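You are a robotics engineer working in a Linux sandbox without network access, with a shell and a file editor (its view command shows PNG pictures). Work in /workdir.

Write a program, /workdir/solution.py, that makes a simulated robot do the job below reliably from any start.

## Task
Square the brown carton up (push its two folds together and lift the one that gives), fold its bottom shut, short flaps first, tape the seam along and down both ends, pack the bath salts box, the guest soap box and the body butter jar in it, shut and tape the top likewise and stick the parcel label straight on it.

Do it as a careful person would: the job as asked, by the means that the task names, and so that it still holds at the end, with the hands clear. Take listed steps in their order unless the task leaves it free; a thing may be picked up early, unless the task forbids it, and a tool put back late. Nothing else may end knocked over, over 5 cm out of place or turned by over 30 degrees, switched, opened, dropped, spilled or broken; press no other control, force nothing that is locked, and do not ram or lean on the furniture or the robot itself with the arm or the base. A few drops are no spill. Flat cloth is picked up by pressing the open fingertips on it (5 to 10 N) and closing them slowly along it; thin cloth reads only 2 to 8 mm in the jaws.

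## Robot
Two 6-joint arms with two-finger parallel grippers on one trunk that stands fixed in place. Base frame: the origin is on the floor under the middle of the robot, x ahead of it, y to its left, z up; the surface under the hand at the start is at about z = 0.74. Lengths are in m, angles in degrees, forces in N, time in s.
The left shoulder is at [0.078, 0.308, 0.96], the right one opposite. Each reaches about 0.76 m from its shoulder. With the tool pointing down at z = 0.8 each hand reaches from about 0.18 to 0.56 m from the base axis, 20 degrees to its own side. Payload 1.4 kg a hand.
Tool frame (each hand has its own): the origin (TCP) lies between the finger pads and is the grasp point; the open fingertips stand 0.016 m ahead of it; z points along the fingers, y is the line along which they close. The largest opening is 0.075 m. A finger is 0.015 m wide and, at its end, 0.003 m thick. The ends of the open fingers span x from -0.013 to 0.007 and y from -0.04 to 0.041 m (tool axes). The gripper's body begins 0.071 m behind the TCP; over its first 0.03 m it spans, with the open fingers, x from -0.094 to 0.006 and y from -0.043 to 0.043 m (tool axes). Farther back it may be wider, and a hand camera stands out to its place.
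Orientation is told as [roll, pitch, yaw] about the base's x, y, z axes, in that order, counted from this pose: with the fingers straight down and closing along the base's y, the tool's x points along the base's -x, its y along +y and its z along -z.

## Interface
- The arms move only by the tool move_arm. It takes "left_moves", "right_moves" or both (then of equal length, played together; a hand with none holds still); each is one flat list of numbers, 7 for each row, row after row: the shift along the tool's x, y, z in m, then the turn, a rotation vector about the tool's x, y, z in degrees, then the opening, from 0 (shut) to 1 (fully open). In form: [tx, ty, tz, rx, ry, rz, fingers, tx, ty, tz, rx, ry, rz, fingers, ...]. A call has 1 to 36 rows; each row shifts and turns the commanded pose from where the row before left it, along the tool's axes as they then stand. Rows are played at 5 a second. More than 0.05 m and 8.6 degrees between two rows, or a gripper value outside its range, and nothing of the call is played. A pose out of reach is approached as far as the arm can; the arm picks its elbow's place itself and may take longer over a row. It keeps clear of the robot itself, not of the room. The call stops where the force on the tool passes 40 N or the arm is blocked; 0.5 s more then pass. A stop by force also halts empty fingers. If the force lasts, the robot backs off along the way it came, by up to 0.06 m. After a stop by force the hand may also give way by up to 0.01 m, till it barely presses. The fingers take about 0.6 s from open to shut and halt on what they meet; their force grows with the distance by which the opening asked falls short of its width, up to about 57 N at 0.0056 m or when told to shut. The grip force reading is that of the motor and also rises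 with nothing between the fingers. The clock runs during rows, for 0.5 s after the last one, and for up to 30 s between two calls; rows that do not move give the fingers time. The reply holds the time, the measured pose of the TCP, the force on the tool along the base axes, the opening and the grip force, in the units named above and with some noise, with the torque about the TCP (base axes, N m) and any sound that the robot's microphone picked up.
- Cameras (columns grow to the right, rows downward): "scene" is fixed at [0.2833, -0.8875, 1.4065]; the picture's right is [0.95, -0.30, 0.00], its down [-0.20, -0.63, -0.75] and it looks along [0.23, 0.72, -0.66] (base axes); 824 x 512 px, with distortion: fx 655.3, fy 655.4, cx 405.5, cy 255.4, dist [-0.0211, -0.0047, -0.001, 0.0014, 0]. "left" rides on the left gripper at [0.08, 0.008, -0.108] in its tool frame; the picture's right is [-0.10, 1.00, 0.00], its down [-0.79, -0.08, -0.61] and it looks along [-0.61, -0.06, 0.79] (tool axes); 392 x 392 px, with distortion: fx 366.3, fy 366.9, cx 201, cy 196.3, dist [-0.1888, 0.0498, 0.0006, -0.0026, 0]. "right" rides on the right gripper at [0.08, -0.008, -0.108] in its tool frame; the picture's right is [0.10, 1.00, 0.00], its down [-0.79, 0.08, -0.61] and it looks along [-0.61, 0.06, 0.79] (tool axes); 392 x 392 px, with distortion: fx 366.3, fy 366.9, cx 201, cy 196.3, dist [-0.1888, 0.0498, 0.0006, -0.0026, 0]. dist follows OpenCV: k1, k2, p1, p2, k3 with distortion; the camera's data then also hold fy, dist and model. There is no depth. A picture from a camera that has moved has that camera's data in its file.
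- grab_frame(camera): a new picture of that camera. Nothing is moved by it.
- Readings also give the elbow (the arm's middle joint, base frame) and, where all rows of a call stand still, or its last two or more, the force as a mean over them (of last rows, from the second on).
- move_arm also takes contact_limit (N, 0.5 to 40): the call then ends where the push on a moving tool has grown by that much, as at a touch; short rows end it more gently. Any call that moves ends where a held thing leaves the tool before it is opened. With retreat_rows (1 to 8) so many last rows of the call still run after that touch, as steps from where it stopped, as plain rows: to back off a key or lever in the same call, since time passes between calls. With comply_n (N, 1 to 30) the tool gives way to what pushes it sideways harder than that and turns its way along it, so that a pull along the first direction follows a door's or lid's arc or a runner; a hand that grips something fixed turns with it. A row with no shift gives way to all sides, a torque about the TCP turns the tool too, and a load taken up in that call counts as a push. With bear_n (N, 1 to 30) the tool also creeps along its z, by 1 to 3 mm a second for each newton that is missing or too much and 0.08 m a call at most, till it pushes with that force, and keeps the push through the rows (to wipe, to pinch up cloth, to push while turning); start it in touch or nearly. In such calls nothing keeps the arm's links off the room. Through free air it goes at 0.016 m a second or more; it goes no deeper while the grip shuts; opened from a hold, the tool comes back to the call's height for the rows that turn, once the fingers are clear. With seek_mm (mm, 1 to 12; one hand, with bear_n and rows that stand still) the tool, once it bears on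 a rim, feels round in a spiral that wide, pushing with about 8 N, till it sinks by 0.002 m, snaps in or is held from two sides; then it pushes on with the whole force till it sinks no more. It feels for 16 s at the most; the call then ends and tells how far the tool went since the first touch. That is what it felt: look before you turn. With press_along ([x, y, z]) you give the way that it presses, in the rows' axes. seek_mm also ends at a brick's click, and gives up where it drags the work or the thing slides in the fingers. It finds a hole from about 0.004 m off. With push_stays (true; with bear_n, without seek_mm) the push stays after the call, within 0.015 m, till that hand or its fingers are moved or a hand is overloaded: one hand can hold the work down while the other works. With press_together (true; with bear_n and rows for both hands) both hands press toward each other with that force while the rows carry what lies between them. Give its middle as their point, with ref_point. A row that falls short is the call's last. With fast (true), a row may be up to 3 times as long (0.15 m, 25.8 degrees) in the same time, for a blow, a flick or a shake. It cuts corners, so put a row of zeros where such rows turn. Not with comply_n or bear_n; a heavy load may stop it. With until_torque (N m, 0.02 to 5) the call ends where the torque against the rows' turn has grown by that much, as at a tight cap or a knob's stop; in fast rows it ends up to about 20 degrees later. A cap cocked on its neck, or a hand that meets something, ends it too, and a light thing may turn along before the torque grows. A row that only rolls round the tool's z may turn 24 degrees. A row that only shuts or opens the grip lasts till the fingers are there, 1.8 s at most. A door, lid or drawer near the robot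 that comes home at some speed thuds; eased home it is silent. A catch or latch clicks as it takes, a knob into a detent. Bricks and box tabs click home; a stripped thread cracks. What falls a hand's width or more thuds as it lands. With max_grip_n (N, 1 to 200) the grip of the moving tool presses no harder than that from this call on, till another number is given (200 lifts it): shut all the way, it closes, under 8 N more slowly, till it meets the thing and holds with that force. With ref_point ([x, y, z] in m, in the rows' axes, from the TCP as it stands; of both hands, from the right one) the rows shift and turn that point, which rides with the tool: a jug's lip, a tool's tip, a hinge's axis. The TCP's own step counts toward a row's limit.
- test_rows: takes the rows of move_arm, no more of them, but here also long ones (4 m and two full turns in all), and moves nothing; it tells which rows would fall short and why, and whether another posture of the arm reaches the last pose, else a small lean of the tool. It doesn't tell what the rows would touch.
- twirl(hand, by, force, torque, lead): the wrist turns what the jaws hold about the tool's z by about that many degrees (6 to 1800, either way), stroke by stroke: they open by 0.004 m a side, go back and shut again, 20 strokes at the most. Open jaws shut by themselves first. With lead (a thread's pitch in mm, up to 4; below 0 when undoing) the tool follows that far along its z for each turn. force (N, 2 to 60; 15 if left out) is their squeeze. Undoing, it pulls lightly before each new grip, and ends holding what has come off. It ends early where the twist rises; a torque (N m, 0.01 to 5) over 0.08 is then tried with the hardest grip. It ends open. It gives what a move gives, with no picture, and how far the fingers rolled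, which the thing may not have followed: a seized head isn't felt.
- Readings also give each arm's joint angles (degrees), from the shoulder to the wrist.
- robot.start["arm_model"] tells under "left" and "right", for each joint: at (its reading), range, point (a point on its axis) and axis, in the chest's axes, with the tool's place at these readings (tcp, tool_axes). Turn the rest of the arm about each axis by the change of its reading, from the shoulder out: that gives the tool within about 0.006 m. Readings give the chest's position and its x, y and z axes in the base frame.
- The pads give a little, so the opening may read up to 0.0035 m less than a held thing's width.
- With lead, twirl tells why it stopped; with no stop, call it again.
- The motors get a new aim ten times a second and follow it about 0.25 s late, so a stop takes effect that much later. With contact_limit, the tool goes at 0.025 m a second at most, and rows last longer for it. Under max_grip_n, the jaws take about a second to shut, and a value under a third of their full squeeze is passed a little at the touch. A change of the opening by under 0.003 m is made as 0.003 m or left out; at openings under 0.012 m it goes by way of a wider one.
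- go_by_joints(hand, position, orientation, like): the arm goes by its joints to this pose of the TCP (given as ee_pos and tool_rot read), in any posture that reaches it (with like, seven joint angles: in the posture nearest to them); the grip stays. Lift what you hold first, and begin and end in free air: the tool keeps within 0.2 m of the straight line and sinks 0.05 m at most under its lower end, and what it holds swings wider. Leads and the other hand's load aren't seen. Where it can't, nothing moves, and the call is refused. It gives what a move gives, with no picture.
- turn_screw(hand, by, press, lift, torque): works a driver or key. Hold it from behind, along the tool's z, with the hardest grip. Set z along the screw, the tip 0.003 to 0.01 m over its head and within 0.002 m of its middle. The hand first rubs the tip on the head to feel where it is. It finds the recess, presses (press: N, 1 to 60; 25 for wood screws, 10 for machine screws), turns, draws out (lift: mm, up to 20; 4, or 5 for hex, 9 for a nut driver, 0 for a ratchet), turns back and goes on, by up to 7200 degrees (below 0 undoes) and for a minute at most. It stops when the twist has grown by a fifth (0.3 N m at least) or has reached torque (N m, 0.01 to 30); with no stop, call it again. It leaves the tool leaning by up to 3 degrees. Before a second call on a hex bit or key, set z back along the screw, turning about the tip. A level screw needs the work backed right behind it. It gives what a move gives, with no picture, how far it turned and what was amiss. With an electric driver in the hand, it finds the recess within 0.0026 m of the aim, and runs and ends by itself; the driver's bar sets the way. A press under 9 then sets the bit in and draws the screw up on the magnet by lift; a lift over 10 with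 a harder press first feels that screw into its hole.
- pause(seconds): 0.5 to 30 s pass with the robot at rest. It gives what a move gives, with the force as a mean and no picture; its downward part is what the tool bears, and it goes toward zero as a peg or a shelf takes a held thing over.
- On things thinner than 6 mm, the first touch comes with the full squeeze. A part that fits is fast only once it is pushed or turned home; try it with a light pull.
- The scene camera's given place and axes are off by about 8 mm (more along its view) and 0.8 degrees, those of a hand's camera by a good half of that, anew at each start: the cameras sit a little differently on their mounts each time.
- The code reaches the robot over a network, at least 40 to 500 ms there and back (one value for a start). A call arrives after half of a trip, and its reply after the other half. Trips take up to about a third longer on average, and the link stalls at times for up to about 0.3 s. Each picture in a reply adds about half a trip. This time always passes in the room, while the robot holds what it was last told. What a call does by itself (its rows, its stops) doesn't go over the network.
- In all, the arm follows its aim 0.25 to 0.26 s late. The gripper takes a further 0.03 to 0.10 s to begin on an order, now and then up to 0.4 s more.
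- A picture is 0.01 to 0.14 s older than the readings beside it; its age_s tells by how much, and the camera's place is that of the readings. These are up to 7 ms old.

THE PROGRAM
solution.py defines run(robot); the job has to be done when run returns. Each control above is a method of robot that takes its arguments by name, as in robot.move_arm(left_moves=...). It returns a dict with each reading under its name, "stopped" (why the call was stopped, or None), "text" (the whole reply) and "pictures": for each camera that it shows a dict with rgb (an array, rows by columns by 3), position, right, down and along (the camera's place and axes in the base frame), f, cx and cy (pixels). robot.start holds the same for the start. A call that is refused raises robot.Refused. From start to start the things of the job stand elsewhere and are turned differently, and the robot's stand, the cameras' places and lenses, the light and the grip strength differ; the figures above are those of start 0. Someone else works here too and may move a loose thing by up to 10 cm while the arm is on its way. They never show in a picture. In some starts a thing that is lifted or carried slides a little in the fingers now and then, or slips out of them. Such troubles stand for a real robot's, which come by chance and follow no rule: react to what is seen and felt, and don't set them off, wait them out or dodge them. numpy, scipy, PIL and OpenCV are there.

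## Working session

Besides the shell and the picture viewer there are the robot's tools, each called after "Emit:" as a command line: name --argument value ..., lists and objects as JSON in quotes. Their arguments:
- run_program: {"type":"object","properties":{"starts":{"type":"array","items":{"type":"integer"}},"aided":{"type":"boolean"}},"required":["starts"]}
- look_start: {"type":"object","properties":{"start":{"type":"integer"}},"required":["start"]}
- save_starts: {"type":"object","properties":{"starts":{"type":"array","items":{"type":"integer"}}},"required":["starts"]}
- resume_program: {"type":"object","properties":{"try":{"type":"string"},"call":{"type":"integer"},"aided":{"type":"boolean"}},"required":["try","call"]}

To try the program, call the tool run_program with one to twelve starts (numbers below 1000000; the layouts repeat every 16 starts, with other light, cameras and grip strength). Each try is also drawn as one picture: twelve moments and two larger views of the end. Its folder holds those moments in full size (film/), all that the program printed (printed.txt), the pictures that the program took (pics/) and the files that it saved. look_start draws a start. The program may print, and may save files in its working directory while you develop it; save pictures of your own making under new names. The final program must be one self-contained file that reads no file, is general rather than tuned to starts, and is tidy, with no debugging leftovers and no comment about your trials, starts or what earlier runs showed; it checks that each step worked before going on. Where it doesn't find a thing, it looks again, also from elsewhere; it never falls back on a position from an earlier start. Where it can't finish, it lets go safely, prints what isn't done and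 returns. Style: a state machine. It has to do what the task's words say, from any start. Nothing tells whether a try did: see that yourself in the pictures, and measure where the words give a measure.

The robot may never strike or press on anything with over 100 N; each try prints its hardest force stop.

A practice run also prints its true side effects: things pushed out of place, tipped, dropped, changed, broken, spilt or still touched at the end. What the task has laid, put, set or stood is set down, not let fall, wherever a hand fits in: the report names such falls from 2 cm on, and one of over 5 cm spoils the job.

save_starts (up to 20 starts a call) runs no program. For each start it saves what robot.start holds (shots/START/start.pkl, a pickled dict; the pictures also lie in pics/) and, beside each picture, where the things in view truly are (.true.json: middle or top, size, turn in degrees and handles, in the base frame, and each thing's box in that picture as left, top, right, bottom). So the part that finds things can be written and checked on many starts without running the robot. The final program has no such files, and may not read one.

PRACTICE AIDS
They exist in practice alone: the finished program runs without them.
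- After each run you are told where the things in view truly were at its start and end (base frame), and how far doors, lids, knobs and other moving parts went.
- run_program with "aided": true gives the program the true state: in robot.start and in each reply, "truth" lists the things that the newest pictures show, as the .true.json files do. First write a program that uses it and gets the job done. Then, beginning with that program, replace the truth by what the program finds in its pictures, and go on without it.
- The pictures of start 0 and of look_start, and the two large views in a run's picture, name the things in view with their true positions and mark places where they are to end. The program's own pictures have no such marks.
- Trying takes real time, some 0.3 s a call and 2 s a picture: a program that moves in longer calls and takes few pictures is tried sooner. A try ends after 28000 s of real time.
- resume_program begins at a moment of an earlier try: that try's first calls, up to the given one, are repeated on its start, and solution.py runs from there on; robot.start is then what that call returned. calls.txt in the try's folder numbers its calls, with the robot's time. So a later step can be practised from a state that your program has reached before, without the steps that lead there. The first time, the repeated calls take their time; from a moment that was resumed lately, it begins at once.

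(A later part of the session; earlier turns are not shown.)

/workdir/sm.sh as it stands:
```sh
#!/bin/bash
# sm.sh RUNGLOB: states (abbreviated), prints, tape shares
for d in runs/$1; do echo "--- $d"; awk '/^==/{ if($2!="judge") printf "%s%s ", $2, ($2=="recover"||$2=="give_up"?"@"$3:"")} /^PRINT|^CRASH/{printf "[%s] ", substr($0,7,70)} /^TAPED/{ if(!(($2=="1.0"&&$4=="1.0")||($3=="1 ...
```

Emit:
run_program --starts '[22,25,26,27,28,29,30,16,17,18]' --aided true

```text
start 22: the program ran to its end; ended at 2502 s after 1300 calls; force stops 0; side effects: none; picture: runs/118_start22/film.png
truly, at the start (base frame, m): brown carton middle [0.374, -0.185, 0.742], turned -92.0 degrees; bath salts box middle [0.44, 0.097, 0.763], turned -87.0 degrees; brown carton inside top [0.33, -0.183, 0.828], turned -92.0 degrees; guest soap box middle [0.343, 0.133, 0.759], turned -87.0 degrees; body butter jar middle [0.349, 0.036, 0.764], turned -87.0 degrees; parcel label middle [0.562, 0.106, 0.815], turned -91.0 degrees; brown carton front bottom flap middle [0.28, -0.182, 0.742], turned to 0.0 degrees (shut 90.0, open 0.0); toiletries tray middle [0.39, 0.094, 0.745], turned -87.0 degrees; brown carton left bottom flap middle [0.285, -0.147, 0.749], turned to 0.0 degrees (shut 90.0, open 0.0); brown carton left wall middle [0.375, -0.15, 0.749], turned to 2.0 degrees (shut 90.0, open 0.0); brown carton back bottom flap middle [0.276, -0.352, 0.752], turned to 0.0 degrees (shut 90.0, open 0.0); brown carton back wall middle [0.369, -0.355, 0.752], turned to 178.0 degrees (shut 90.0, open 0.0); brown carton front top flap middle [0.468, -0.187, 0.742], turned to 0.0 degrees (shut 90.0, open 0.0); brown carton left top flap middle [0.465, -0.152, 0.749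], turned to 0.0 degrees (shut 90.0, open 0.0); brown carton back top flap middle [0.463, -0.357, 0.752], turned to 0.0 degrees (shut 90.0, open 0.0); label feeder middle [0.588, 0.105, 0.777], turned -91.0 degrees
truly, at the end (base frame, m): brown carton middle [0.534, -0.191, 0.792], turned -87.0 degrees; parcel label middle [0.408, -0.201, 0.845], turned -179.0 degrees; brown carton right top flap middle [0.451, -0.274, 0.839], turned to 89.8 degrees (shut 90.0, open 0.0); brown carton right wall middle [0.453, -0.317, 0.792], turned to 89.7 degrees (shut 90.0, open 0.0); brown carton back top flap middle [0.404, -0.198, 0.843], turned to 90.1 degrees (shut 90.0, open 0.0); brown carton front top flap middle [0.491, -0.193, 0.843], turned to 90.1 degrees (shut 90.0, open 0.0); brown carton back wall middle [0.361, -0.2, 0.792], turned to 90.3 degrees (shut 90.0, open 0.0); brown carton left top flap middle [0.444, -0.117, 0.839], turned to 89.8 degrees (shut 90.0, open 0.0); blue tape gun middle [0.449, -0.586, 0.769], turned -6.0 degrees; brown carton left wall middle [0.442, -0.074, 0.792], turned to 89.7 degrees (shut 90.0, open 0.0); toiletries tray middle [0.391, 0.094, 0.745], turned -87.0 degrees; label feeder middle [0.588, 0.105, 0.777], turned -91.0 degrees
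truly, parts that move: brown carton front bottom flap turns from 90 (shut) to 0 (open) degrees: 0 at the start, -4.6 to 90.3 on the way, 90 at the end; brown carton left bottom flap turns from 90 (shut) to 0 (open) degrees: 0 at the start, -2.7 to 111.4 on the way, 89.7 at the end; brown carton left wall turns from 90 (shut) to 0 (open) degrees: 2 at the start, 2 to 135 on the way, 89.7 at the end; brown carton back bottom flap turns from 90 (shut) to 0 (open) degrees: 0 at the start, -5.9 to 90.2 on the way, 90 at the end; brown carton back wall turns from 90 (shut) to 0 (open) degrees: 178 at the start, 45 to 178 on the way, 90.3 at the end; brown carton front top flap turns from 90 (shut) to 0 (open) degrees: 0 at the start, -1.8 to 90.3 on the way, 90.1 at the end; brown carton left top flap turns from 90 (shut) to 0 (open) degrees: 0 at the start, -0.1 to 108.6 on the way, 89.8 at the end; brown carton back top flap turns from 90 (shut) to 0 (open) degrees: 0 at the start, -3.5 to 90.1 on the way, 90.1 at the end
tape: a long flap has escaped the fingers
tape: the roller has slipped off the edge
tape: the roller has slipped off the edge
short_flaps: the short flaps jam

start 25: the program ran to its end; ended at 914 s after 548 calls; force stops 0; side effects: none; picture: runs/118_start25/film.png
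truly, at the start (base frame, m): brown carton middle [0.407, -0.266, 0.742], turned -83.0 degrees; bath salts box middle [0.49, 0.0, 0.763], turned -90.0 degrees; brown carton inside top [0.363, -0.272, 0.828], turned -83.0 degrees; guest soap box middle [0.395, 0.042, 0.759], turned -90.0 degrees; body butter jar middle [0.395, -0.055, 0.764], turned -90.0 degrees; parcel label middle [0.618, 0.006, 0.815], turned -109.0 degrees; brown carton left bottom flap middle [0.314, -0.243, 0.749], turned to 0.0 degrees (shut 90.0, open 0.0); brown carton front bottom flap middle [0.314, -0.278, 0.742], turned to 0.0 degrees (shut 90.0, open 0.0); brown carton left wall middle [0.403, -0.232, 0.749], turned to 2.0 degrees (shut 90.0, open 0.0); brown carton left top flap middle [0.492, -0.221, 0.749], turned to 0.0 degrees (shut 90.0, open 0.0); brown carton front top flap middle [0.5, -0.255, 0.742], turned to 0.0 degrees (shut 90.0, open 0.0); brown carton back bottom flap middle [0.335, -0.447, 0.752], turned to 0.0 degrees (shut 90.0, open 0.0); brown carton back wall middle [0.428, -0.435, 0.752], turned to 178.0 degrees (shut 90.0, open 0.0); brown carton back top flap middle [0.521, -0.423, 0.752], turned to 0.0 degrees (shut 90.0, open 0.0); toiletries tray middle [0.44, 0.0, 0.745], turned -90.0 degrees
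truly, at the end (base frame, m): brown carton middle [0.405, -0.258, 0.876], turned -84.0 degrees; bath salts box middle [0.49, 0.0, 0.763], turned -90.0 degrees; brown carton inside top [0.492, -0.249, 0.921], turned -84.0 degrees; guest soap box middle [0.395, 0.042, 0.759], turned -90.0 degrees; body butter jar middle [0.395, -0.055, 0.764], turned -90.0 degrees; parcel label middle [0.618, 0.006, 0.815], turned -109.0 degrees; blue tape gun middle [0.519, -0.693, 0.769], turned 76.0 degrees; brown carton left bottom flap middle [0.484, -0.17, 0.923], turned to 90.0 degrees (shut 90.0, open 0.0); brown carton left wall middle [0.479, -0.127, 0.876], turned to 90.4 degrees (shut 90.0, open 0.0); brown carton front bottom flap middle [0.448, -0.254, 0.927], turned to 90.3 degrees (shut 90.0, open 0.0); brown carton back bottom flap middle [0.535, -0.243, 0.927], turned to 89.7 degrees (shut 90.0, open 0.0); brown carton back wall middle [0.578, -0.238, 0.876], turned to 89.6 degrees (shut 90.0, open 0.0); brown carton left top flap middle [0.479, -0.127, 0.787], turned to -0.0 degrees (shut 90.0, open 0.0); toiletries tray middle [0.44, 0.0, 0.745], turned -90.0 degrees; brown carton front top flap middle [0.406, -0.258, 0.783], turned to 0.1 degrees (shut 90.0, open 0.0); label feeder middle [0.642, -0.003, 0.777], turned -109.0 degrees
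truly, parts that move: brown carton left bottom flap turns from 90 (shut) to 0 (open) degrees: 0 at the start, 0 to 108.4 on the way, 90 at the end; brown carton front bottom flap turns from 90 (shut) to 0 (open) degrees: 0 at the start, -2.8 to 90.3 on the way, 90.3 at the end; brown carton left wall turns from 90 (shut) to 0 (open) degrees: 2 at the start, 2 to 135 on the way, 90.4 at the end; brown carton left top flap turns from 90 (shut) to 0 (open) degrees: 0 at the start, 0 to 0 on the way, -0 at the end; brown carton front top flap turns from 90 (shut) to 0 (open) degrees: 0 at the start, -1 to 2.3 on the way, 0.1 at the end; brown carton back bottom flap turns from 90 (shut) to 0 (open) degrees: 0 at the start, -11.1 to 90 on the way, 89.7 at the end; brown carton back wall turns from 90 (shut) to 0 (open) degrees: 178 at the start, 45 to 178 on the way, 89.6 at the end; brown carton back top flap turns from 90 (shut) to 0 (open) degrees: 0 at the start, -0.7 to 3.4 on the way, 1.4 at the end
tape: the roller has slipped off the edge
recover: stopped in row 21 (right hand): the held thing left the tool; the commanded pose is now th
tape: the gun is out of reach
tape: the gun is out of reach
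tape: the gun is out of reach
tape: the gun is out of reach
tape: the gun is out of reach

start 26: the program ran to its end; ended at 2017 s after 1253 calls; force stops 0; side effects: none; picture: runs/118_start26/film.png
truly, at the start (base frame, m): brown carton middle [0.408, -0.124, 0.742], turned -81.0 degrees; bath salts box middle [0.49, 0.15, 0.763], turned -90.0 degrees; brown carton inside top [0.364, -0.131, 0.829], turned -81.0 degrees; guest soap box middle [0.395, 0.192, 0.759], turned -90.0 degrees; body butter jar middle [0.395, 0.095, 0.764], turned -90.0 degrees; parcel label middle [0.63, 0.138, 0.815], turned -90.0 degrees; brown carton left bottom flap middle [0.314, -0.104, 0.749], turned to 0.1 degrees (shut 90.0, open 0.0); brown carton front bottom flap middle [0.316, -0.139, 0.742], turned to -0.0 degrees (shut 90.0, open 0.0); brown carton left wall middle [0.403, -0.089, 0.749], turned to 2.0 degrees (shut 90.0, open 0.0); brown carton back bottom flap middle [0.344, -0.307, 0.752], turned to 0.1 degrees (shut 90.0, open 0.0); brown carton left top flap middle [0.491, -0.075, 0.749], turned to 0.1 degrees (shut 90.0, open 0.0); toiletries tray middle [0.44, 0.15, 0.745], turned -90.0 degrees; brown carton back wall middle [0.436, -0.292, 0.752], turned to 178.0 degrees (shut 90.0, open 0.0); brown carton front top flap middle [0.501, -0.109, 0.742], turned to -0.0 degrees (shut 90.0, open 0.0); brown carton right bottom flap middle [0.353, -0.341, 0.745], turned to -0.1 degrees (shut 90.0, open 0.0); brown carton right wall middle [0.442, -0.326, 0.745], turned to 2.0 degrees (shut 90.0, open 0.0)
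truly, at the end (base frame, m): brown carton middle [0.528, -0.134, 0.792], turned -90.0 degrees; parcel label middle [0.63, 0.138, 0.815], turned -90.0 degrees; brown carton back top flap middle [0.397, -0.135, 0.843], turned to 90.1 degrees (shut 90.0, open 0.0); brown carton left top flap middle [0.441, -0.056, 0.839], turned to 90.0 degrees (shut 90.0, open 0.0); brown carton front top flap middle [0.485, -0.135, 0.843], turned to 90.3 degrees (shut 90.0, open 0.0); brown carton right top flap middle [0.441, -0.214, 0.839], turned to 90.0 degrees (shut 90.0, open 0.0); brown carton back wall middle [0.354, -0.136, 0.792], turned to 90.2 degrees (shut 90.0, open 0.0); brown carton left wall middle [0.44, -0.013, 0.792], turned to 89.8 degrees (shut 90.0, open 0.0); brown carton right wall middle [0.441, -0.257, 0.792], turned to 89.8 degrees (shut 90.0, open 0.0); toiletries tray middle [0.44, 0.15, 0.745], turned -90.0 degrees; carton leaflet middle [0.763, -0.167, 0.873], turned -84.0 degrees; label feeder middle [0.656, 0.137, 0.777], turned -90.0 degrees
truly, parts that move: brown carton left bottom flap turns from 90 (shut) to 0 (open) degrees: 0.1 at the start, -0.1 to 97.4 on the way, 89.7 at the end; brown carton front bottom flap turns from 90 (shut) to 0 (open) degrees: -0 at the start, -3.9 to 90.3 on the way, 90 at the end; brown carton left wall turns from 90 (shut) to 0 (open) degrees: 2 at the start, 2 to 135 on the way, 89.8 at the end; brown carton back bottom flap turns from 90 (shut) to 0 (open) degrees: 0.1 at the start, -5.9 to 90.3 on the way, 90 at the end; brown carton left top flap turns from 90 (shut) to 0 (open) degrees: 0.1 at the start, 0.1 to 106.9 on the way, 90 at the end; brown carton back wall turns from 90 (shut) to 0 (open) degrees: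 178 at the start, 45 to 178 on the way, 90.2 at the end; brown carton front top flap turns from 90 (shut) to 0 (open) degrees: -0 at the start, -2.1 to 90.3 on the way, 90.3 at the end; brown carton right bottom flap turns from 90 (shut) to 0 (open) degrees: -0.1 at the start, -0.1 to 102.6 on the way, 89.7 at the end
tape: a long flap has escaped the fingers
tape: stopped in row 4 (right hand): the held thing left the tool; the commanded pose is now the
label: the label is not in the fingers
label: the label is not in the fingers
label: the label is not in the fingers
label: the label is not in the fingers
label: the label is not in the fingers

start 27: the program ran to its end; ended at 2118 s after 1121 calls; force stops 0; side effects: none; picture: runs/118_start27/film.png
truly, at the start (base frame, m): brown carton middle [0.496, -0.181, 0.742], turned -87.0 degrees; bath salts box middle [0.504, 0.071, 0.763], turned -165.0 degrees; brown carton inside top [0.451, -0.183, 0.828], turned -87.0 degrees; guest soap box middle [0.52, 0.173, 0.759], turned -165.0 degrees; body butter jar middle [0.426, 0.149, 0.764], turned -165.0 degrees; parcel label middle [0.678, 0.088, 0.815], turned -78.0 degrees; toiletries tray middle [0.491, 0.119, 0.745], turned -165.0 degrees; brown carton left bottom flap middle [0.404, -0.15, 0.749], turned to 0.0 degrees (shut 90.0, open 0.0); brown carton front bottom flap middle [0.402, -0.186, 0.742], turned to 0.0 degrees (shut 90.0, open 0.0); brown carton left wall middle [0.494, -0.146, 0.749], turned to 2.0 degrees (shut 90.0, open 0.0); brown carton back bottom flap middle [0.411, -0.355, 0.752], turned to 0.0 degrees (shut 90.0, open 0.0); brown carton left top flap middle [0.583, -0.141, 0.749], turned to 0.0 degrees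 (shut 90.0, open 0.0); brown carton right bottom flap middle [0.417, -0.39, 0.745], turned to -0.0 degrees (shut 90.0, open 0.0); brown carton back wall middle [0.505, -0.35, 0.752], turned to 178.0 degrees (shut 90.0, open 0.0); brown carton front top flap middle [0.589, -0.175, 0.742], turned to 0.0 degrees (shut 90.0, open 0.0); brown carton right wall middle [0.507, -0.385, 0.745], turned to 2.0 degrees (shut 90.0, open 0.0)
truly, at the end (base frame, m): brown carton middle [0.548, -0.186, 0.792], turned -89.0 degrees; parcel label middle [0.423, -0.188, 0.845], turned -179.0 degrees; brown carton right top flap middle [0.463, -0.266, 0.839], turned to 89.8 degrees (shut 90.0, open 0.0); brown carton right wall middle [0.463, -0.309, 0.792], turned to 90.0 degrees (shut 90.0, open 0.0); brown carton back top flap middle [0.418, -0.188, 0.843], turned to 90.1 degrees (shut 90.0, open 0.0); brown carton back wall middle [0.374, -0.189, 0.792], turned to 90.0 degrees (shut 90.0, open 0.0); brown carton front top flap middle [0.505, -0.187, 0.843], turned to 90.1 degrees (shut 90.0, open 0.0); brown carton left top flap middle [0.46, -0.109, 0.839], turned to 89.8 degrees (shut 90.0, open 0.0); blue tape gun middle [0.504, -0.577, 0.769], turned -5.0 degrees; toiletries tray middle [0.491, 0.119, 0.745], turned -165.0 degrees; brown carton left wall middle [0.459, -0.066, 0.792], turned to 90.0 degrees (shut 90.0, open 0.0)
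truly, parts that move: brown carton left bottom flap turns from 90 (shut) to 0 (open) degrees: 0 at the start, 0 to 105.7 on the way, 89.7 at the end; brown carton front bottom flap turns from 90 (shut) to 0 (open) degrees: 0 at the start, -1.6 to 90.3 on the way, 90 at the end; brown carton left wall turns from 90 (shut) to 0 (open) degrees: 2 at the start, 2 to 135 on the way, 90 at the end; brown carton back bottom flap turns from 90 (shut) to 0 (open) degrees: 0 at the start, -7.9 to 90.3 on the way, 90 at the end; brown carton left top flap turns from 90 (shut) to 0 (open) degrees: 0 at the start, 0 to 108.5 on the way, 89.8 at the end; brown carton right bottom flap turns from 90 (shut) to 0 (open) degrees: -0 at the start, -0 to 105.4 on the way, 89.7 at the end; brown carton back wall turns from 90 (shut) to 0 (open) degrees: 178 at the start, 45 to 178 on the way, 90 at the end; brown carton front top flap turns from 90 (shut) to 0 (open) degrees: 0 at the start, -1.9 to 90.3 on the way, 90.1 at the end
pack: the soap has been moved

start 28: the program ran to its end; ended at 565 s after 330 calls; force stops 0; side effects: none; picture: runs/118_start28/film.png
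truly, at the start (base frame, m): brown carton middle [0.433, -0.267, 0.742], turned -82.0 degrees; bath salts box middle [0.49, 0.0, 0.763], turned -90.0 degrees; brown carton inside top [0.389, -0.274, 0.828], turned -82.0 degrees; guest soap box middle [0.395, 0.042, 0.759], turned -90.0 degrees; body butter jar middle [0.395, -0.055, 0.764], turned -90.0 degrees; parcel label middle [0.601, -0.024, 0.815], turned -92.0 degrees; brown carton left bottom flap middle [0.339, -0.246, 0.749], turned to 0.0 degrees (shut 90.0, open 0.0); brown carton front bottom flap middle [0.34, -0.281, 0.742], turned to 0.0 degrees (shut 90.0, open 0.0); brown carton left wall middle [0.428, -0.233, 0.749], turned to 2.0 degrees (shut 90.0, open 0.0); brown carton back bottom flap middle [0.365, -0.449, 0.752], turned to 0.0 degrees (shut 90.0, open 0.0); brown carton back wall middle [0.458, -0.436, 0.752], turned to 178.0 degrees (shut 90.0, open 0.0); brown carton left top flap middle [0.517, -0.22, 0.749], turned to 0.0 degrees (shut 90.0, open 0.0); brown carton front top flap middle [0.526, -0.254, 0.742], turned to 0.0 degrees (shut 90.0, open 0.0); brown carton right bottom flap middle [0.374, -0.483, 0.745], turned to -0.0 degrees (shut 90.0, open 0.0); brown carton right wall middle [0.463, -0.471, 0.745], turned to 2.0 degrees (shut 90.0, open 0.0); brown carton back top flap middle [0.55, -0.422, 0.752], turned to 0.0 degrees (shut 90.0, open 0.0)
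truly, at the end (base frame, m): brown carton middle [0.404, -0.248, 0.876], turned -87.0 degrees; bath salts box middle [0.49, 0.0, 0.763], turned -90.0 degrees; guest soap box middle [0.395, 0.042, 0.759], turned -90.0 degrees; body butter jar middle [0.395, -0.055, 0.764], turned -90.0 degrees; parcel label middle [0.601, -0.024, 0.815], turned -92.0 degrees; brown carton right wall middle [0.498, -0.365, 0.876], turned to 89.6 degrees (shut 90.0, open 0.0); brown carton right bottom flap middle [0.496, -0.322, 0.926], turned to 86.6 degrees (shut 90.0, open 0.0); brown carton front bottom flap middle [0.435, -0.246, 0.958], turned to 44.7 degrees (shut 90.0, open 0.0); brown carton right top flap middle [0.498, -0.365, 0.787], turned to -0.0 degrees (shut 90.0, open 0.0); blue tape gun middle [0.478, -0.701, 0.769], turned 26.0 degrees; brown carton left bottom flap middle [0.486, -0.165, 0.925], turned to 87.1 degrees (shut 90.0, open 0.0); brown carton back bottom flap middle [0.551, -0.24, 0.961], turned to 38.9 degrees (shut 90.0, open 0.0); brown carton left wall middle [0.484, -0.121, 0.876], turned to 89.6 degrees (shut 90.0, open 0.0); brown carton front top flap middle [0.406, -0.248, 0.783], turned to 1.9 degrees (shut 90.0, open 0.0); brown carton back wall middle [0.578, -0.238, 0.876], turned to 90.4 degrees (shut 90.0, open 0.0)
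truly, parts that move: brown carton left bottom flap turns from 90 (shut) to 0 (open) degrees: 0 at the start, 0 to 103.4 on the way, 87.1 at the end; brown carton front bottom flap turns from 90 (shut) to 0 (open) degrees: 0 at the start, -2.3 to 82.8 on the way, 44.7 at the end; brown carton left wall turns from 90 (shut) to 0 (open) degrees: 2 at the start, 2 to 135 on the way, 89.6 at the end; brown carton back bottom flap turns from 90 (shut) to 0 (open) degrees: 0 at the start, -4.6 to 78.3 on the way, 38.9 at the end; brown carton back wall turns from 90 (shut) to 0 (open) degrees: 178 at the start, 45 to 178 on the way, 90.4 at the end; brown carton left top flap turns from 90 (shut) to 0 (open) degrees: 0 at the start, 0 to 0 on the way, -0 at the end; brown carton front top flap turns from 90 (shut) to 0 (open) degrees: 0 at the start, -1.8 to 3 on the way, 1.9 at the end; brown carton right bottom flap turns from 90 (shut) to 0 (open) degrees: -0 at the start, -1.4 to 109.6 on the way, 86.6 at the end
tape: the gun is out of reach
tape: the gun is out of reach
tape: the gun is out of reach
tape: the gun is out of reach
tape: the gun is out of reach
tape: the gun is out of reach
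tape: the gun is out of reach

start 29: the program ran to its end; ended at 2262 s after 1096 calls; force stops 0; side effects: none; picture: runs/118_start29/film.png
truly, at the start (base frame, m): bath salts box middle [0.559, -0.007, 0.763], turned -87.0 degrees; brown carton inside top [0.494, -0.288, 0.828], turned -82.0 degrees; guest soap box middle [0.462, 0.031, 0.759], turned -87.0 degrees; body butter jar middle [0.466, -0.066, 0.764], turned -87.0 degrees; parcel label middle [0.676, -0.039, 0.815], turned -87.0 degrees; brown carton left bottom flap middle [0.444, -0.259, 0.749], turned to 0.0 degrees (shut 90.0, open 0.0); brown carton front bottom flap middle [0.445, -0.295, 0.742], turned to 0.0 degrees (shut 90.0, open 0.0); brown carton left wall middle [0.533, -0.247, 0.749], turned to 2.0 degrees (shut 90.0, open 0.0); brown carton back bottom flap middle [0.469, -0.463, 0.752], turned to 0.0 degrees (shut 90.0, open 0.0); toiletries tray middle [0.509, -0.009, 0.745], turned -87.0 degrees; brown carton left top flap middle [0.622, -0.234, 0.749], turned to 0.0 degrees (shut 90.0, open 0.0); brown carton right bottom flap middle [0.477, -0.497, 0.745], turned to -0.0 degrees (shut 90.0, open 0.0); brown carton front top flap middle [0.631, -0.269, 0.742], turned to 0.0 degrees (shut 90.0, open 0.0); brown carton back wall middle [0.562, -0.45, 0.752], turned to 178.0 degrees (shut 90.0, open 0.0); brown carton right wall middle [0.567, -0.485, 0.745], turned to 2.0 degrees (shut 90.0, open 0.0); brown carton back top flap middle [0.655, -0.437, 0.752], turned to 0.0 degrees (shut 90.0, open 0.0)
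truly, at the end (base frame, m): brown carton middle [0.557, -0.293, 0.792], turned -90.0 degrees; parcel label middle [0.433, -0.298, 0.845], turned 180.0 degrees; brown carton back top flap middle [0.427, -0.293, 0.843], turned to 90.1 degrees (shut 90.0, open 0.0); brown carton right top flap middle [0.47, -0.372, 0.839], turned to 89.9 degrees (shut 90.0, open 0.0); brown carton back wall middle [0.383, -0.293, 0.792], turned to 90.3 degrees (shut 90.0, open 0.0); brown carton front top flap middle [0.514, -0.293, 0.843], turned to 90.0 degrees (shut 90.0, open 0.0); brown carton right wall middle [0.469, -0.415, 0.792], turned to 89.7 degrees (shut 90.0, open 0.0); brown carton left top flap middle [0.471, -0.215, 0.839], turned to 89.9 degrees (shut 90.0, open 0.0); brown carton left wall middle [0.471, -0.171, 0.792], turned to 89.7 degrees (shut 90.0, open 0.0); blue tape gun middle [0.53, -0.664, 0.769], turned -24.0 degrees
truly, parts that move: brown carton left bottom flap turns from 90 (shut) to 0 (open) degrees: 0 at the start, 0 to 103.5 on the way, 89.7 at the end; brown carton front bottom flap turns from 90 (shut) to 0 (open) degrees: 0 at the start, -2.3 to 90.3 on the way, 90 at the end; brown carton left wall turns from 90 (shut) to 0 (open) degrees: 2 at the start, 2 to 133.1 on the way, 89.7 at the end; brown carton back bottom flap turns from 90 (shut) to 0 (open) degrees: 0 at the start, -3.1 to 90.3 on the way, 90 at the end; brown carton left top flap turns from 90 (shut) to 0 (open) degrees: 0 at the start, 0 to 112.2 on the way, 89.9 at the end; brown carton right bottom flap turns from 90 (shut) to 0 (open) degrees: -0 at the start, -0 to 108.9 on the way, 89.7 at the end; brown carton front top flap turns from 90 (shut) to 0 (open) degrees: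 0 at the start, -1.2 to 90.3 on the way, 90 at the end; brown carton back wall turns from 90 (shut) to 0 (open) degrees: 178 at the start, 46.9 to 178 on the way, 90.3 at the end
tape: stopped in row 4 (right hand): the held thing left the tool; the commanded pose is now the

start 30: the program ran to its end; ended at 1680 s after 626 calls; force stops 0; side effects: pc carton front top is still touched; picture: runs/118_start30/film.png
truly, at the start (base frame, m): brown carton middle [0.51, -0.205, 0.742], turned -90.0 degrees; bath salts box middle [0.54, 0.05, 0.763], turned -90.0 degrees; brown carton inside top [0.465, -0.205, 0.828], turned -90.0 degrees; guest soap box middle [0.445, 0.092, 0.759], turned -90.0 degrees; body butter jar middle [0.445, -0.005, 0.764], turned -90.0 degrees; parcel label middle [0.684, 0.02, 0.815], turned -90.0 degrees; brown carton front bottom flap middle [0.416, -0.205, 0.742], turned to 0.0 degrees (shut 90.0, open 0.0); brown carton left bottom flap middle [0.42, -0.17, 0.749], turned to 0.0 degrees (shut 90.0, open 0.0); brown carton back bottom flap middle [0.416, -0.375, 0.752], turned to 0.0 degrees (shut 90.0, open 0.0); brown carton left wall middle [0.51, -0.17, 0.749], turned to 2.0 degrees (shut 90.0, open 0.0); brown carton back wall middle [0.51, -0.375, 0.752], turned to 178.0 degrees (shut 90.0, open 0.0); brown carton left top flap middle [0.6, -0.17, 0.749], turned to 0.0 degrees (shut 90.0, open 0.0); brown carton front top flap middle [0.604, -0.205, 0.742], turned to 0.0 degrees (shut 90.0, open 0.0); brown carton back top flap middle [0.604, -0.375, 0.752], turned to 0.0 degrees (shut 90.0, open 0.0); toiletries tray middle [0.49, 0.05, 0.745], turned -90.0 degrees
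truly, at the end (base frame, m): brown carton middle [0.203, -0.229, 0.748], turned 90.0 degrees; bath salts box middle [0.54, 0.05, 0.763], turned -90.0 degrees; brown carton inside top [0.3, -0.229, 0.739], turned 90.0 degrees; body butter jar middle [0.445, -0.005, 0.764], turned -90.0 degrees; parcel label middle [0.684, 0.02, 0.815], turned -90.0 degrees; brown carton back top flap middle [0.329, -0.228, 0.9], turned to 0.2 degrees (shut 90.0, open 0.0); brown carton left top flap middle [0.25, -0.35, 0.864], turned to 0.0 degrees (shut 90.0, open 0.0); brown carton back wall middle [0.364, -0.228, 0.813], turned to 90.3 degrees (shut 90.0, open 0.0); brown carton right top flap middle [0.25, -0.107, 0.864], turned to -0.0 degrees (shut 90.0, open 0.0); brown carton front top flap middle [0.169, -0.229, 0.836], turned to 1.7 degrees (shut 90.0, open 0.0); brown carton left wall middle [0.283, -0.35, 0.781], turned to 89.7 degrees (shut 90.0, open 0.0); brown carton back bottom flap middle [0.343, -0.228, 0.748], turned to 87.5 degrees (shut 90.0, open 0.0); brown carton right wall middle [0.283, -0.107, 0.781], turned to 89.7 degrees (shut 90.0, open 0.0); toiletries tray middle [0.49, 0.05, 0.745], turned -90.0 degrees; brown carton left bottom flap middle [0.301, -0.307, 0.737], turned to 89.6 degrees (shut 90.0, open 0.0); brown carton right bottom flap middle [0.301, -0.15, 0.737], turned to 89.6 degrees (shut 90.0, open 0.0)
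truly, parts that move: brown carton front bottom flap turns from 90 (shut) to 0 (open) degrees: 0 at the start, -2.8 to 90.3 on the way, 89.1 at the end; brown carton left bottom flap turns from 90 (shut) to 0 (open) degrees: 0 at the start, 0 to 112.5 on the way, 89.6 at the end; brown carton back bottom flap turns from 90 (shut) to 0 (open) degrees: 0 at the start, -11.2 to 90.3 on the way, 87.5 at the end; brown carton left wall turns from 90 (shut) to 0 (open) degrees: 2 at the start, 2 to 135 on the way, 89.7 at the end; brown carton back wall turns from 90 (shut) to 0 (open) degrees: 178 at the start, 45 to 178 on the way, 90.3 at the end; brown carton left top flap turns from 90 (shut) to 0 (open) degrees: 0 at the start, 0 to 0 on the way, 0 at the end; brown carton front top flap turns from 90 (shut) to 0 (open) degrees: 0 at the start, -1.1 to 4.4 on the way, 1.7 at the end; brown carton back top flap turns from 90 (shut) to 0 (open) degrees: 0 at the start, -1.3 to 14.6 on the way, 0.2 at the end
judge: the carton was not found
judge: the carton was not found
judge: the carton was not found
judge: the carton was not found
judge: the carton was not found
judge: the carton was not found
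judge: the carton was not found

start 16: the program ran to its end; ended at 1961 s after 999 calls; force stops 0; side effects: none; picture: runs/118_start16/film.png
truly, at the start (base frame, m): bath salts box middle [0.547, 0.049, 0.763], turned -89.0 degrees; brown carton inside top [0.455, -0.234, 0.828], turned -100.0 degrees; guest soap box middle [0.452, 0.089, 0.759], turned -89.0 degrees; body butter jar middle [0.454, -0.008, 0.764], turned -89.0 degrees; parcel label middle [0.674, 0.067, 0.815], turned -96.0 degrees; brown carton front bottom flap middle [0.406, -0.225, 0.742], turned to 0.0 degrees (shut 90.0, open 0.0); brown carton left bottom flap middle [0.417, -0.191, 0.749], turned to 0.0 degrees (shut 90.0, open 0.0); brown carton back bottom flap middle [0.376, -0.392, 0.752], turned to 0.0 degrees (shut 90.0, open 0.0); brown carton left wall middle [0.505, -0.207, 0.749], turned to 2.0 degrees (shut 90.0, open 0.0); brown carton right bottom flap middle [0.374, -0.427, 0.745], turned to -0.0 degrees (shut 90.0, open 0.0); brown carton back wall middle [0.469, -0.409, 0.752], turned to 178.0 degrees (shut 90.0, open 0.0); brown carton right wall middle [0.462, -0.443, 0.745], turned to 2.0 degrees (shut 90.0, open 0.0); brown carton left top flap middle [0.594, -0.223, 0.749], turned to 0.0 degrees (shut 90.0, open 0.0); brown carton front top flap middle [0.591, -0.258, 0.742], turned to 0.0 degrees (shut 90.0, open 0.0); brown carton back top flap middle [0.561, -0.425, 0.752], turned to 0.0 degrees (shut 90.0, open 0.0); brown carton right top flap middle [0.551, -0.459, 0.745], turned to -0.0 degrees (shut 90.0, open 0.0)
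truly, at the end (base frame, m): brown carton middle [0.565, -0.233, 0.792], turned -87.0 degrees; parcel label middle [0.441, -0.241, 0.845], turned -177.0 degrees; brown carton right top flap middle [0.482, -0.316, 0.839], turned to 89.8 degrees (shut 90.0, open 0.0); brown carton back top flap middle [0.434, -0.239, 0.843], turned to 90.1 degrees (shut 90.0, open 0.0); brown carton right wall middle [0.483, -0.359, 0.792], turned to 90.1 degrees (shut 90.0, open 0.0); brown carton back wall middle [0.391, -0.241, 0.792], turned to 89.9 degrees (shut 90.0, open 0.0); brown carton front top flap middle [0.521, -0.235, 0.843], turned to 90.1 degrees (shut 90.0, open 0.0); brown carton left top flap middle [0.474, -0.158, 0.839], turned to 89.8 degrees (shut 90.0, open 0.0); brown carton left wall middle [0.472, -0.115, 0.792], turned to 90.1 degrees (shut 90.0, open 0.0); blue tape gun middle [0.511, -0.628, 0.769], turned 1.0 degrees
truly, parts that move: brown carton front bottom flap turns from 90 (shut) to 0 (open) degrees: 0 at the start, -2.7 to 90.3 on the way, 90 at the end; brown carton left bottom flap turns from 90 (shut) to 0 (open) degrees: 0 at the start, -0.8 to 106.7 on the way, 89.7 at the end; brown carton back bottom flap turns from 90 (shut) to 0 (open) degrees: 0 at the start, -13.1 to 90.3 on the way, 90 at the end; brown carton left wall turns from 90 (shut) to 0 (open) degrees: 2 at the start, 2 to 135 on the way, 90.1 at the end; brown carton right bottom flap turns from 90 (shut) to 0 (open) degrees: -0 at the start, -0 to 107.4 on the way, 89.7 at the end; brown carton back wall turns from 90 (shut) to 0 (open) degrees: 178 at the start, 45 to 178 on the way, 89.9 at the end; brown carton right wall turns from 90 (shut) to 0 (open) degrees: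 2 at the start, 2 to 135 on the way, 90.1 at the end; brown carton left top flap turns from 90 (shut) to 0 (open) degrees: 0 at the start, 0 to 108.2 on the way, 89.8 at the end

start 17: the program ran to its end; ended at 1730 s after 1057 calls; force stops 0; side effects: none; picture: runs/118_start17/film.png
truly, at the start (base frame, m): brown carton middle [0.507, -0.204, 0.742], turned -85.0 degrees; bath salts box middle [0.54, 0.05, 0.763], turned -90.0 degrees; brown carton inside top [0.463, -0.208, 0.828], turned -85.0 degrees; guest soap box middle [0.445, 0.092, 0.759], turned -90.0 degrees; body butter jar middle [0.445, -0.005, 0.764], turned -90.0 degrees; parcel label middle [0.683, 0.056, 0.815], turned -88.0 degrees; brown carton left bottom flap middle [0.415, -0.176, 0.749], turned to 0.0 degrees (shut 90.0, open 0.0); brown carton front bottom flap middle [0.414, -0.212, 0.742], turned to 0.0 degrees (shut 90.0, open 0.0); brown carton left wall middle [0.505, -0.169, 0.749], turned to 2.0 degrees (shut 90.0, open 0.0); brown carton back bottom flap middle [0.427, -0.381, 0.752], turned to 0.0 degrees (shut 90.0, open 0.0); brown carton right bottom flap middle [0.434, -0.416, 0.745], turned to -0.0 degrees (shut 90.0, open 0.0); brown carton back wall middle [0.521, -0.374, 0.752], turned to 178.0 degrees (shut 90.0, open 0.0); brown carton left top flap middle [0.594, -0.162, 0.749], turned to 0.0 degrees (shut 90.0, open 0.0); toiletries tray middle [0.49, 0.05, 0.745], turned -90.0 degrees; brown carton front top flap middle [0.601, -0.197, 0.742], turned to 0.0 degrees (shut 90.0, open 0.0); brown carton right wall middle [0.523, -0.409, 0.745], turned to 2.0 degrees (shut 90.0, open 0.0)
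truly, at the end (base frame, m): brown carton middle [0.562, -0.233, 0.792], turned -88.0 degrees; parcel label middle [0.436, -0.239, 0.845], turned -177.0 degrees; brown carton right top flap middle [0.478, -0.315, 0.839], turned to 89.9 degrees (shut 90.0, open 0.0); brown carton back top flap middle [0.432, -0.238, 0.843], turned to 90.1 degrees (shut 90.0, open 0.0); brown carton right wall middle [0.479, -0.358, 0.792], turned to 90.0 degrees (shut 90.0, open 0.0); brown carton back wall middle [0.389, -0.239, 0.792], turned to 90.0 degrees (shut 90.0, open 0.0); brown carton front top flap middle [0.519, -0.235, 0.843], turned to 90.1 degrees (shut 90.0, open 0.0); brown carton left top flap middle [0.473, -0.157, 0.839], turned to 89.9 degrees (shut 90.0, open 0.0); brown carton left wall middle [0.471, -0.114, 0.792], turned to 90.0 degrees (shut 90.0, open 0.0); blue tape gun middle [0.532, -0.568, 0.769], turned -18.0 degrees
truly, parts that move: brown carton left bottom flap turns from 90 (shut) to 0 (open) degrees: 0 at the start, 0 to 101.7 on the way, 89.7 at the end; brown carton front bottom flap turns from 90 (shut) to 0 (open) degrees: 0 at the start, -2.7 to 90.3 on the way, 90 at the end; brown carton left wall turns from 90 (shut) to 0 (open) degrees: 2 at the start, 2 to 135 on the way, 90 at the end; brown carton back bottom flap turns from 90 (shut) to 0 (open) degrees: 0 at the start, -3.4 to 90.3 on the way, 90 at the end; brown carton right bottom flap turns from 90 (shut) to 0 (open) degrees: -0 at the start, -0 to 107.7 on the way, 89.7 at the end; brown carton back wall turns from 90 (shut) to 0 (open) degrees: 178 at the start, 45 to 178 on the way, 90 at the end; brown carton left top flap turns from 90 (shut) to 0 (open) degrees: 0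 at the start, 0 to 109.4 on the way, 89.9 at the end; brown carton front top flap turns from 90 (shut) to 0 (open) degrees: 0 at the start, -0.7 to 90.3 on the way, 90.1 at the end
tape: stopped in row 4 (right hand): the held thing left the tool; the commanded pose is now the
return_gun: stopped in row 4 (right hand): the held thing left the tool; the commanded pose is now the

start 18: the program ran to its end; ended at 1934 s after 1113 calls; force stops 0; side effects: none; picture: runs/118_start18/film.png
truly, at the start (base frame, m): brown carton middle [0.509, -0.158, 0.742], turned -108.0 degrees; bath salts box middle [0.54, 0.1, 0.763], turned -90.0 degrees; brown carton inside top [0.467, -0.144, 0.828], turned -108.0 degrees; guest soap box middle [0.445, 0.142, 0.759], turned -90.0 degrees; body butter jar middle [0.445, 0.045, 0.764], turned -90.0 degrees; parcel label middle [0.655, 0.108, 0.815], turned -97.0 degrees; brown carton front bottom flap middle [0.42, -0.129, 0.742], turned to 0.0 degrees (shut 90.0, open 0.0); brown carton left bottom flap middle [0.434, -0.097, 0.749], turned to 0.0 degrees (shut 90.0, open 0.0); brown carton back bottom flap middle [0.368, -0.291, 0.752], turned to 0.0 degrees (shut 90.0, open 0.0); brown carton left wall middle [0.52, -0.124, 0.749], turned to 2.0 degrees (shut 90.0, open 0.0); brown carton back wall middle [0.458, -0.32, 0.752], turned to 178.0 degrees (shut 90.0, open 0.0); brown carton left top flap middle [0.605, -0.151, 0.749], turned to 0.0 degrees (shut 90.0, open 0.0); brown carton front top flap middle [0.599, -0.186, 0.742], turned to 0.0 degrees (shut 90.0, open 0.0); toiletries tray middle [0.49, 0.1, 0.745], turned -90.0 degrees; brown carton back top flap middle [0.547, -0.348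, 0.752], turned to 0.0 degrees (shut 90.0, open 0.0)
truly, at the end (base frame, m): brown carton middle [0.558, -0.177, 0.792], turned -87.0 degrees; parcel label middle [0.438, -0.187, 0.845], turned -177.0 degrees; brown carton right top flap middle [0.476, -0.261, 0.839], turned to 89.8 degrees (shut 90.0, open 0.0); brown carton right wall middle [0.478, -0.304, 0.792], turned to 89.8 degrees (shut 90.0, open 0.0); brown carton back top flap middle [0.428, -0.185, 0.843], turned to 89.8 degrees (shut 90.0, open 0.0); brown carton back wall middle [0.385, -0.187, 0.792], turned to 90.2 degrees (shut 90.0, open 0.0); brown carton front top flap middle [0.515, -0.179, 0.843], turned to 90.1 degrees (shut 90.0, open 0.0); brown carton left top flap middle [0.467, -0.103, 0.839], turned to 89.8 degrees (shut 90.0, open 0.0); blue tape gun middle [0.517, -0.582, 0.769], turned -17.0 degrees; brown carton left wall middle [0.464, -0.06, 0.792], turned to 89.8 degrees (shut 90.0, open 0.0); toiletries tray middle [0.491, 0.104, 0.745], turned -91.0 degrees
truly, parts that move: brown carton front bottom flap turns from 90 (shut) to 0 (open) degrees: 0 at the start, -3.9 to 90.3 on the way, 90 at the end; brown carton left bottom flap turns from 90 (shut) to 0 (open) degrees: 0 at the start, 0 to 100.3 on the way, 89.7 at the end; brown carton back bottom flap turns from 90 (shut) to 0 (open) degrees: 0 at the start, -6 to 90.3 on the way, 90 at the end; brown carton left wall turns from 90 (shut) to 0 (open) degrees: 2 at the start, 2 to 135 on the way, 89.8 at the end; brown carton back wall turns from 90 (shut) to 0 (open) degrees: 178 at the start, 45 to 178 on the way, 90.2 at the end; brown carton left top flap turns from 90 (shut) to 0 (open) degrees: 0 at the start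, 0 to 110.8 on the way, 89.8 at the end; brown carton front top flap turns from 90 (shut) to 0 (open) degrees: 0 at the start, -1.1 to 90.3 on the way, 90.1 at the end; brown carton back top flap turns from 90 (shut) to 0 (open) degrees: 0 at the start, -2.2 to 90 on the way, 89.8 at the end
tape: a long flap has escaped the fingers
```

```bash
cd /workdir; ./sm.sh "118*" | cut -c1-900
```

```text
--- runs/118_start16
survey square stand FLAPS tape TAPE turn_over PACK6 pack shift FLAPS tape spin spin {0.54 1.0 0.17} tape FIN END label(2,-37,2) yaw0.0 tilt0(2,2)
--- runs/118_start17
survey square stand FLAPS tape [tape: stopped in row 4 (right hand): the held thing left the tool; the] recover@245 tape TAPE turn_over PACK6 pack shift FLAPS TAPE return_gun [return_gun: stopped in row 4 (right hand): the held thing left the too] recover@928 FIN END label(2,-40,2) yaw1.0 tilt0(2,2)
--- runs/118_start18
survey square stand FLAPS tape tape [tape: a long flap has escaped the fingers] recover@288 TAPE turn_over PACK6 pack pack shift FLAPS TAPE FIN END label(3,-34,2) yaw-0.0 tilt0(2,3)
--- runs/118_start22
survey square stand FLAPS shift tape tape [tape: a long flap has escaped the fingers] recover@310 TAPE [tape: the roller has slipped off the edge] recover@497 tape [tape: the roller has slipped off the edge] recover@569 tape turn_over PACK6 pack shift short_flaps [short_flaps: the short flaps jam] recover@851 spread FLAPS TAPE FIN END label(3,-40,2) yaw-2.0 tilt0(2,2)
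--- runs/118_start25
survey square stand shift FLAPS tape {0.69 0.54 1.0} tape {0.69 0.54 1.0} tape [tape: the roller has slipped off the edge] recover@448 [recover: stopped in row 21 (right hand): the held thing left the tool;] recover@455 {0.69 0.54 1.0} tape [tape: the gun is out of reach] recover@490 {0.69 0.54 1.0} tape [tape: the gun is out of reach] recover@501 {0.69 0.54 1.0} tape [tape: the gun is out of reach] recover@512 {0.69 0.54 1.0} tape [tape: the gun is out of reach] recover@530 {0.69 0.54 1.0} tape [tape: the gun is out of reach] recover@547 
--- runs/118_start26
survey square stand short_flaps shift far_flap near_flap tape [tape: a long flap has escaped the fingers] recover@290 TAPE turn_over PACK6 pack pack shift FLAPS tape [tape: stopped in row 4 (right hand): the held thing left the tool; the] recover@794 tape spin spin {0.54 1.0 0.17} tape return_gun return_gun label [label: the label is not in the fingers] recover@1060 label [label: the label is not in the fingers] recover@1108 label [label: the label is not in the fingers] recover@1156 label [label: the label is not in the fingers] recover@1204 label [label: the label is not in the fingers] recover@1252 
--- runs/118_start27
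survey square stand FLAPS tape TAPE turn_over pack pack pack pack pack [pack: the soap has been moved] recover@548 pack shift PACK6 shift FLAPS TAPE FIN END label(0,-38,2) yaw0.0 tilt0(2,2)
--- runs/118_start28
survey square stand spread FLAPS tape [tape: the gun is out of reach] recover@262 tape [tape: the gun is out of reach] recover@273 tape [tape: the gun is out of reach] recover@285 tape [tape: the gun is out of reach] recover@296 tape [tape: the gun is out of reach] recover@307 tape [tape: the gun is out of reach] recover@318 tape [tape: the gun is out of reach] recover@329 
--- runs/118_start29
survey square ? square ? square stand FLAPS tape TAPE turn_over PACK6 pack shift FLAPS tape [tape: stopped in row 4 (right hand): the held thing left the tool; the] recover@780 tape spin spin {0.54 1.0 0.17} tape FIN END label(5,-37,2) yaw0.0 tilt0(2,2)
--- runs/118_start30
survey square stand shift FLAPS tape TAPE turn_over ? ? ? [judge: the carton was not found] recover@511 ? ? ? [judge: the carton was not found] recover@530 ? ? ? [judge: the carton was not found] recover@549 ? ? ? [judge: the carton was not found] recover@568 ? ? ? [judge: the carton was not found] recover@587 ? ? ? [judge: the carton was not found] recover@606 ? ? ? [judge: the carton was not found] recover@625 
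```

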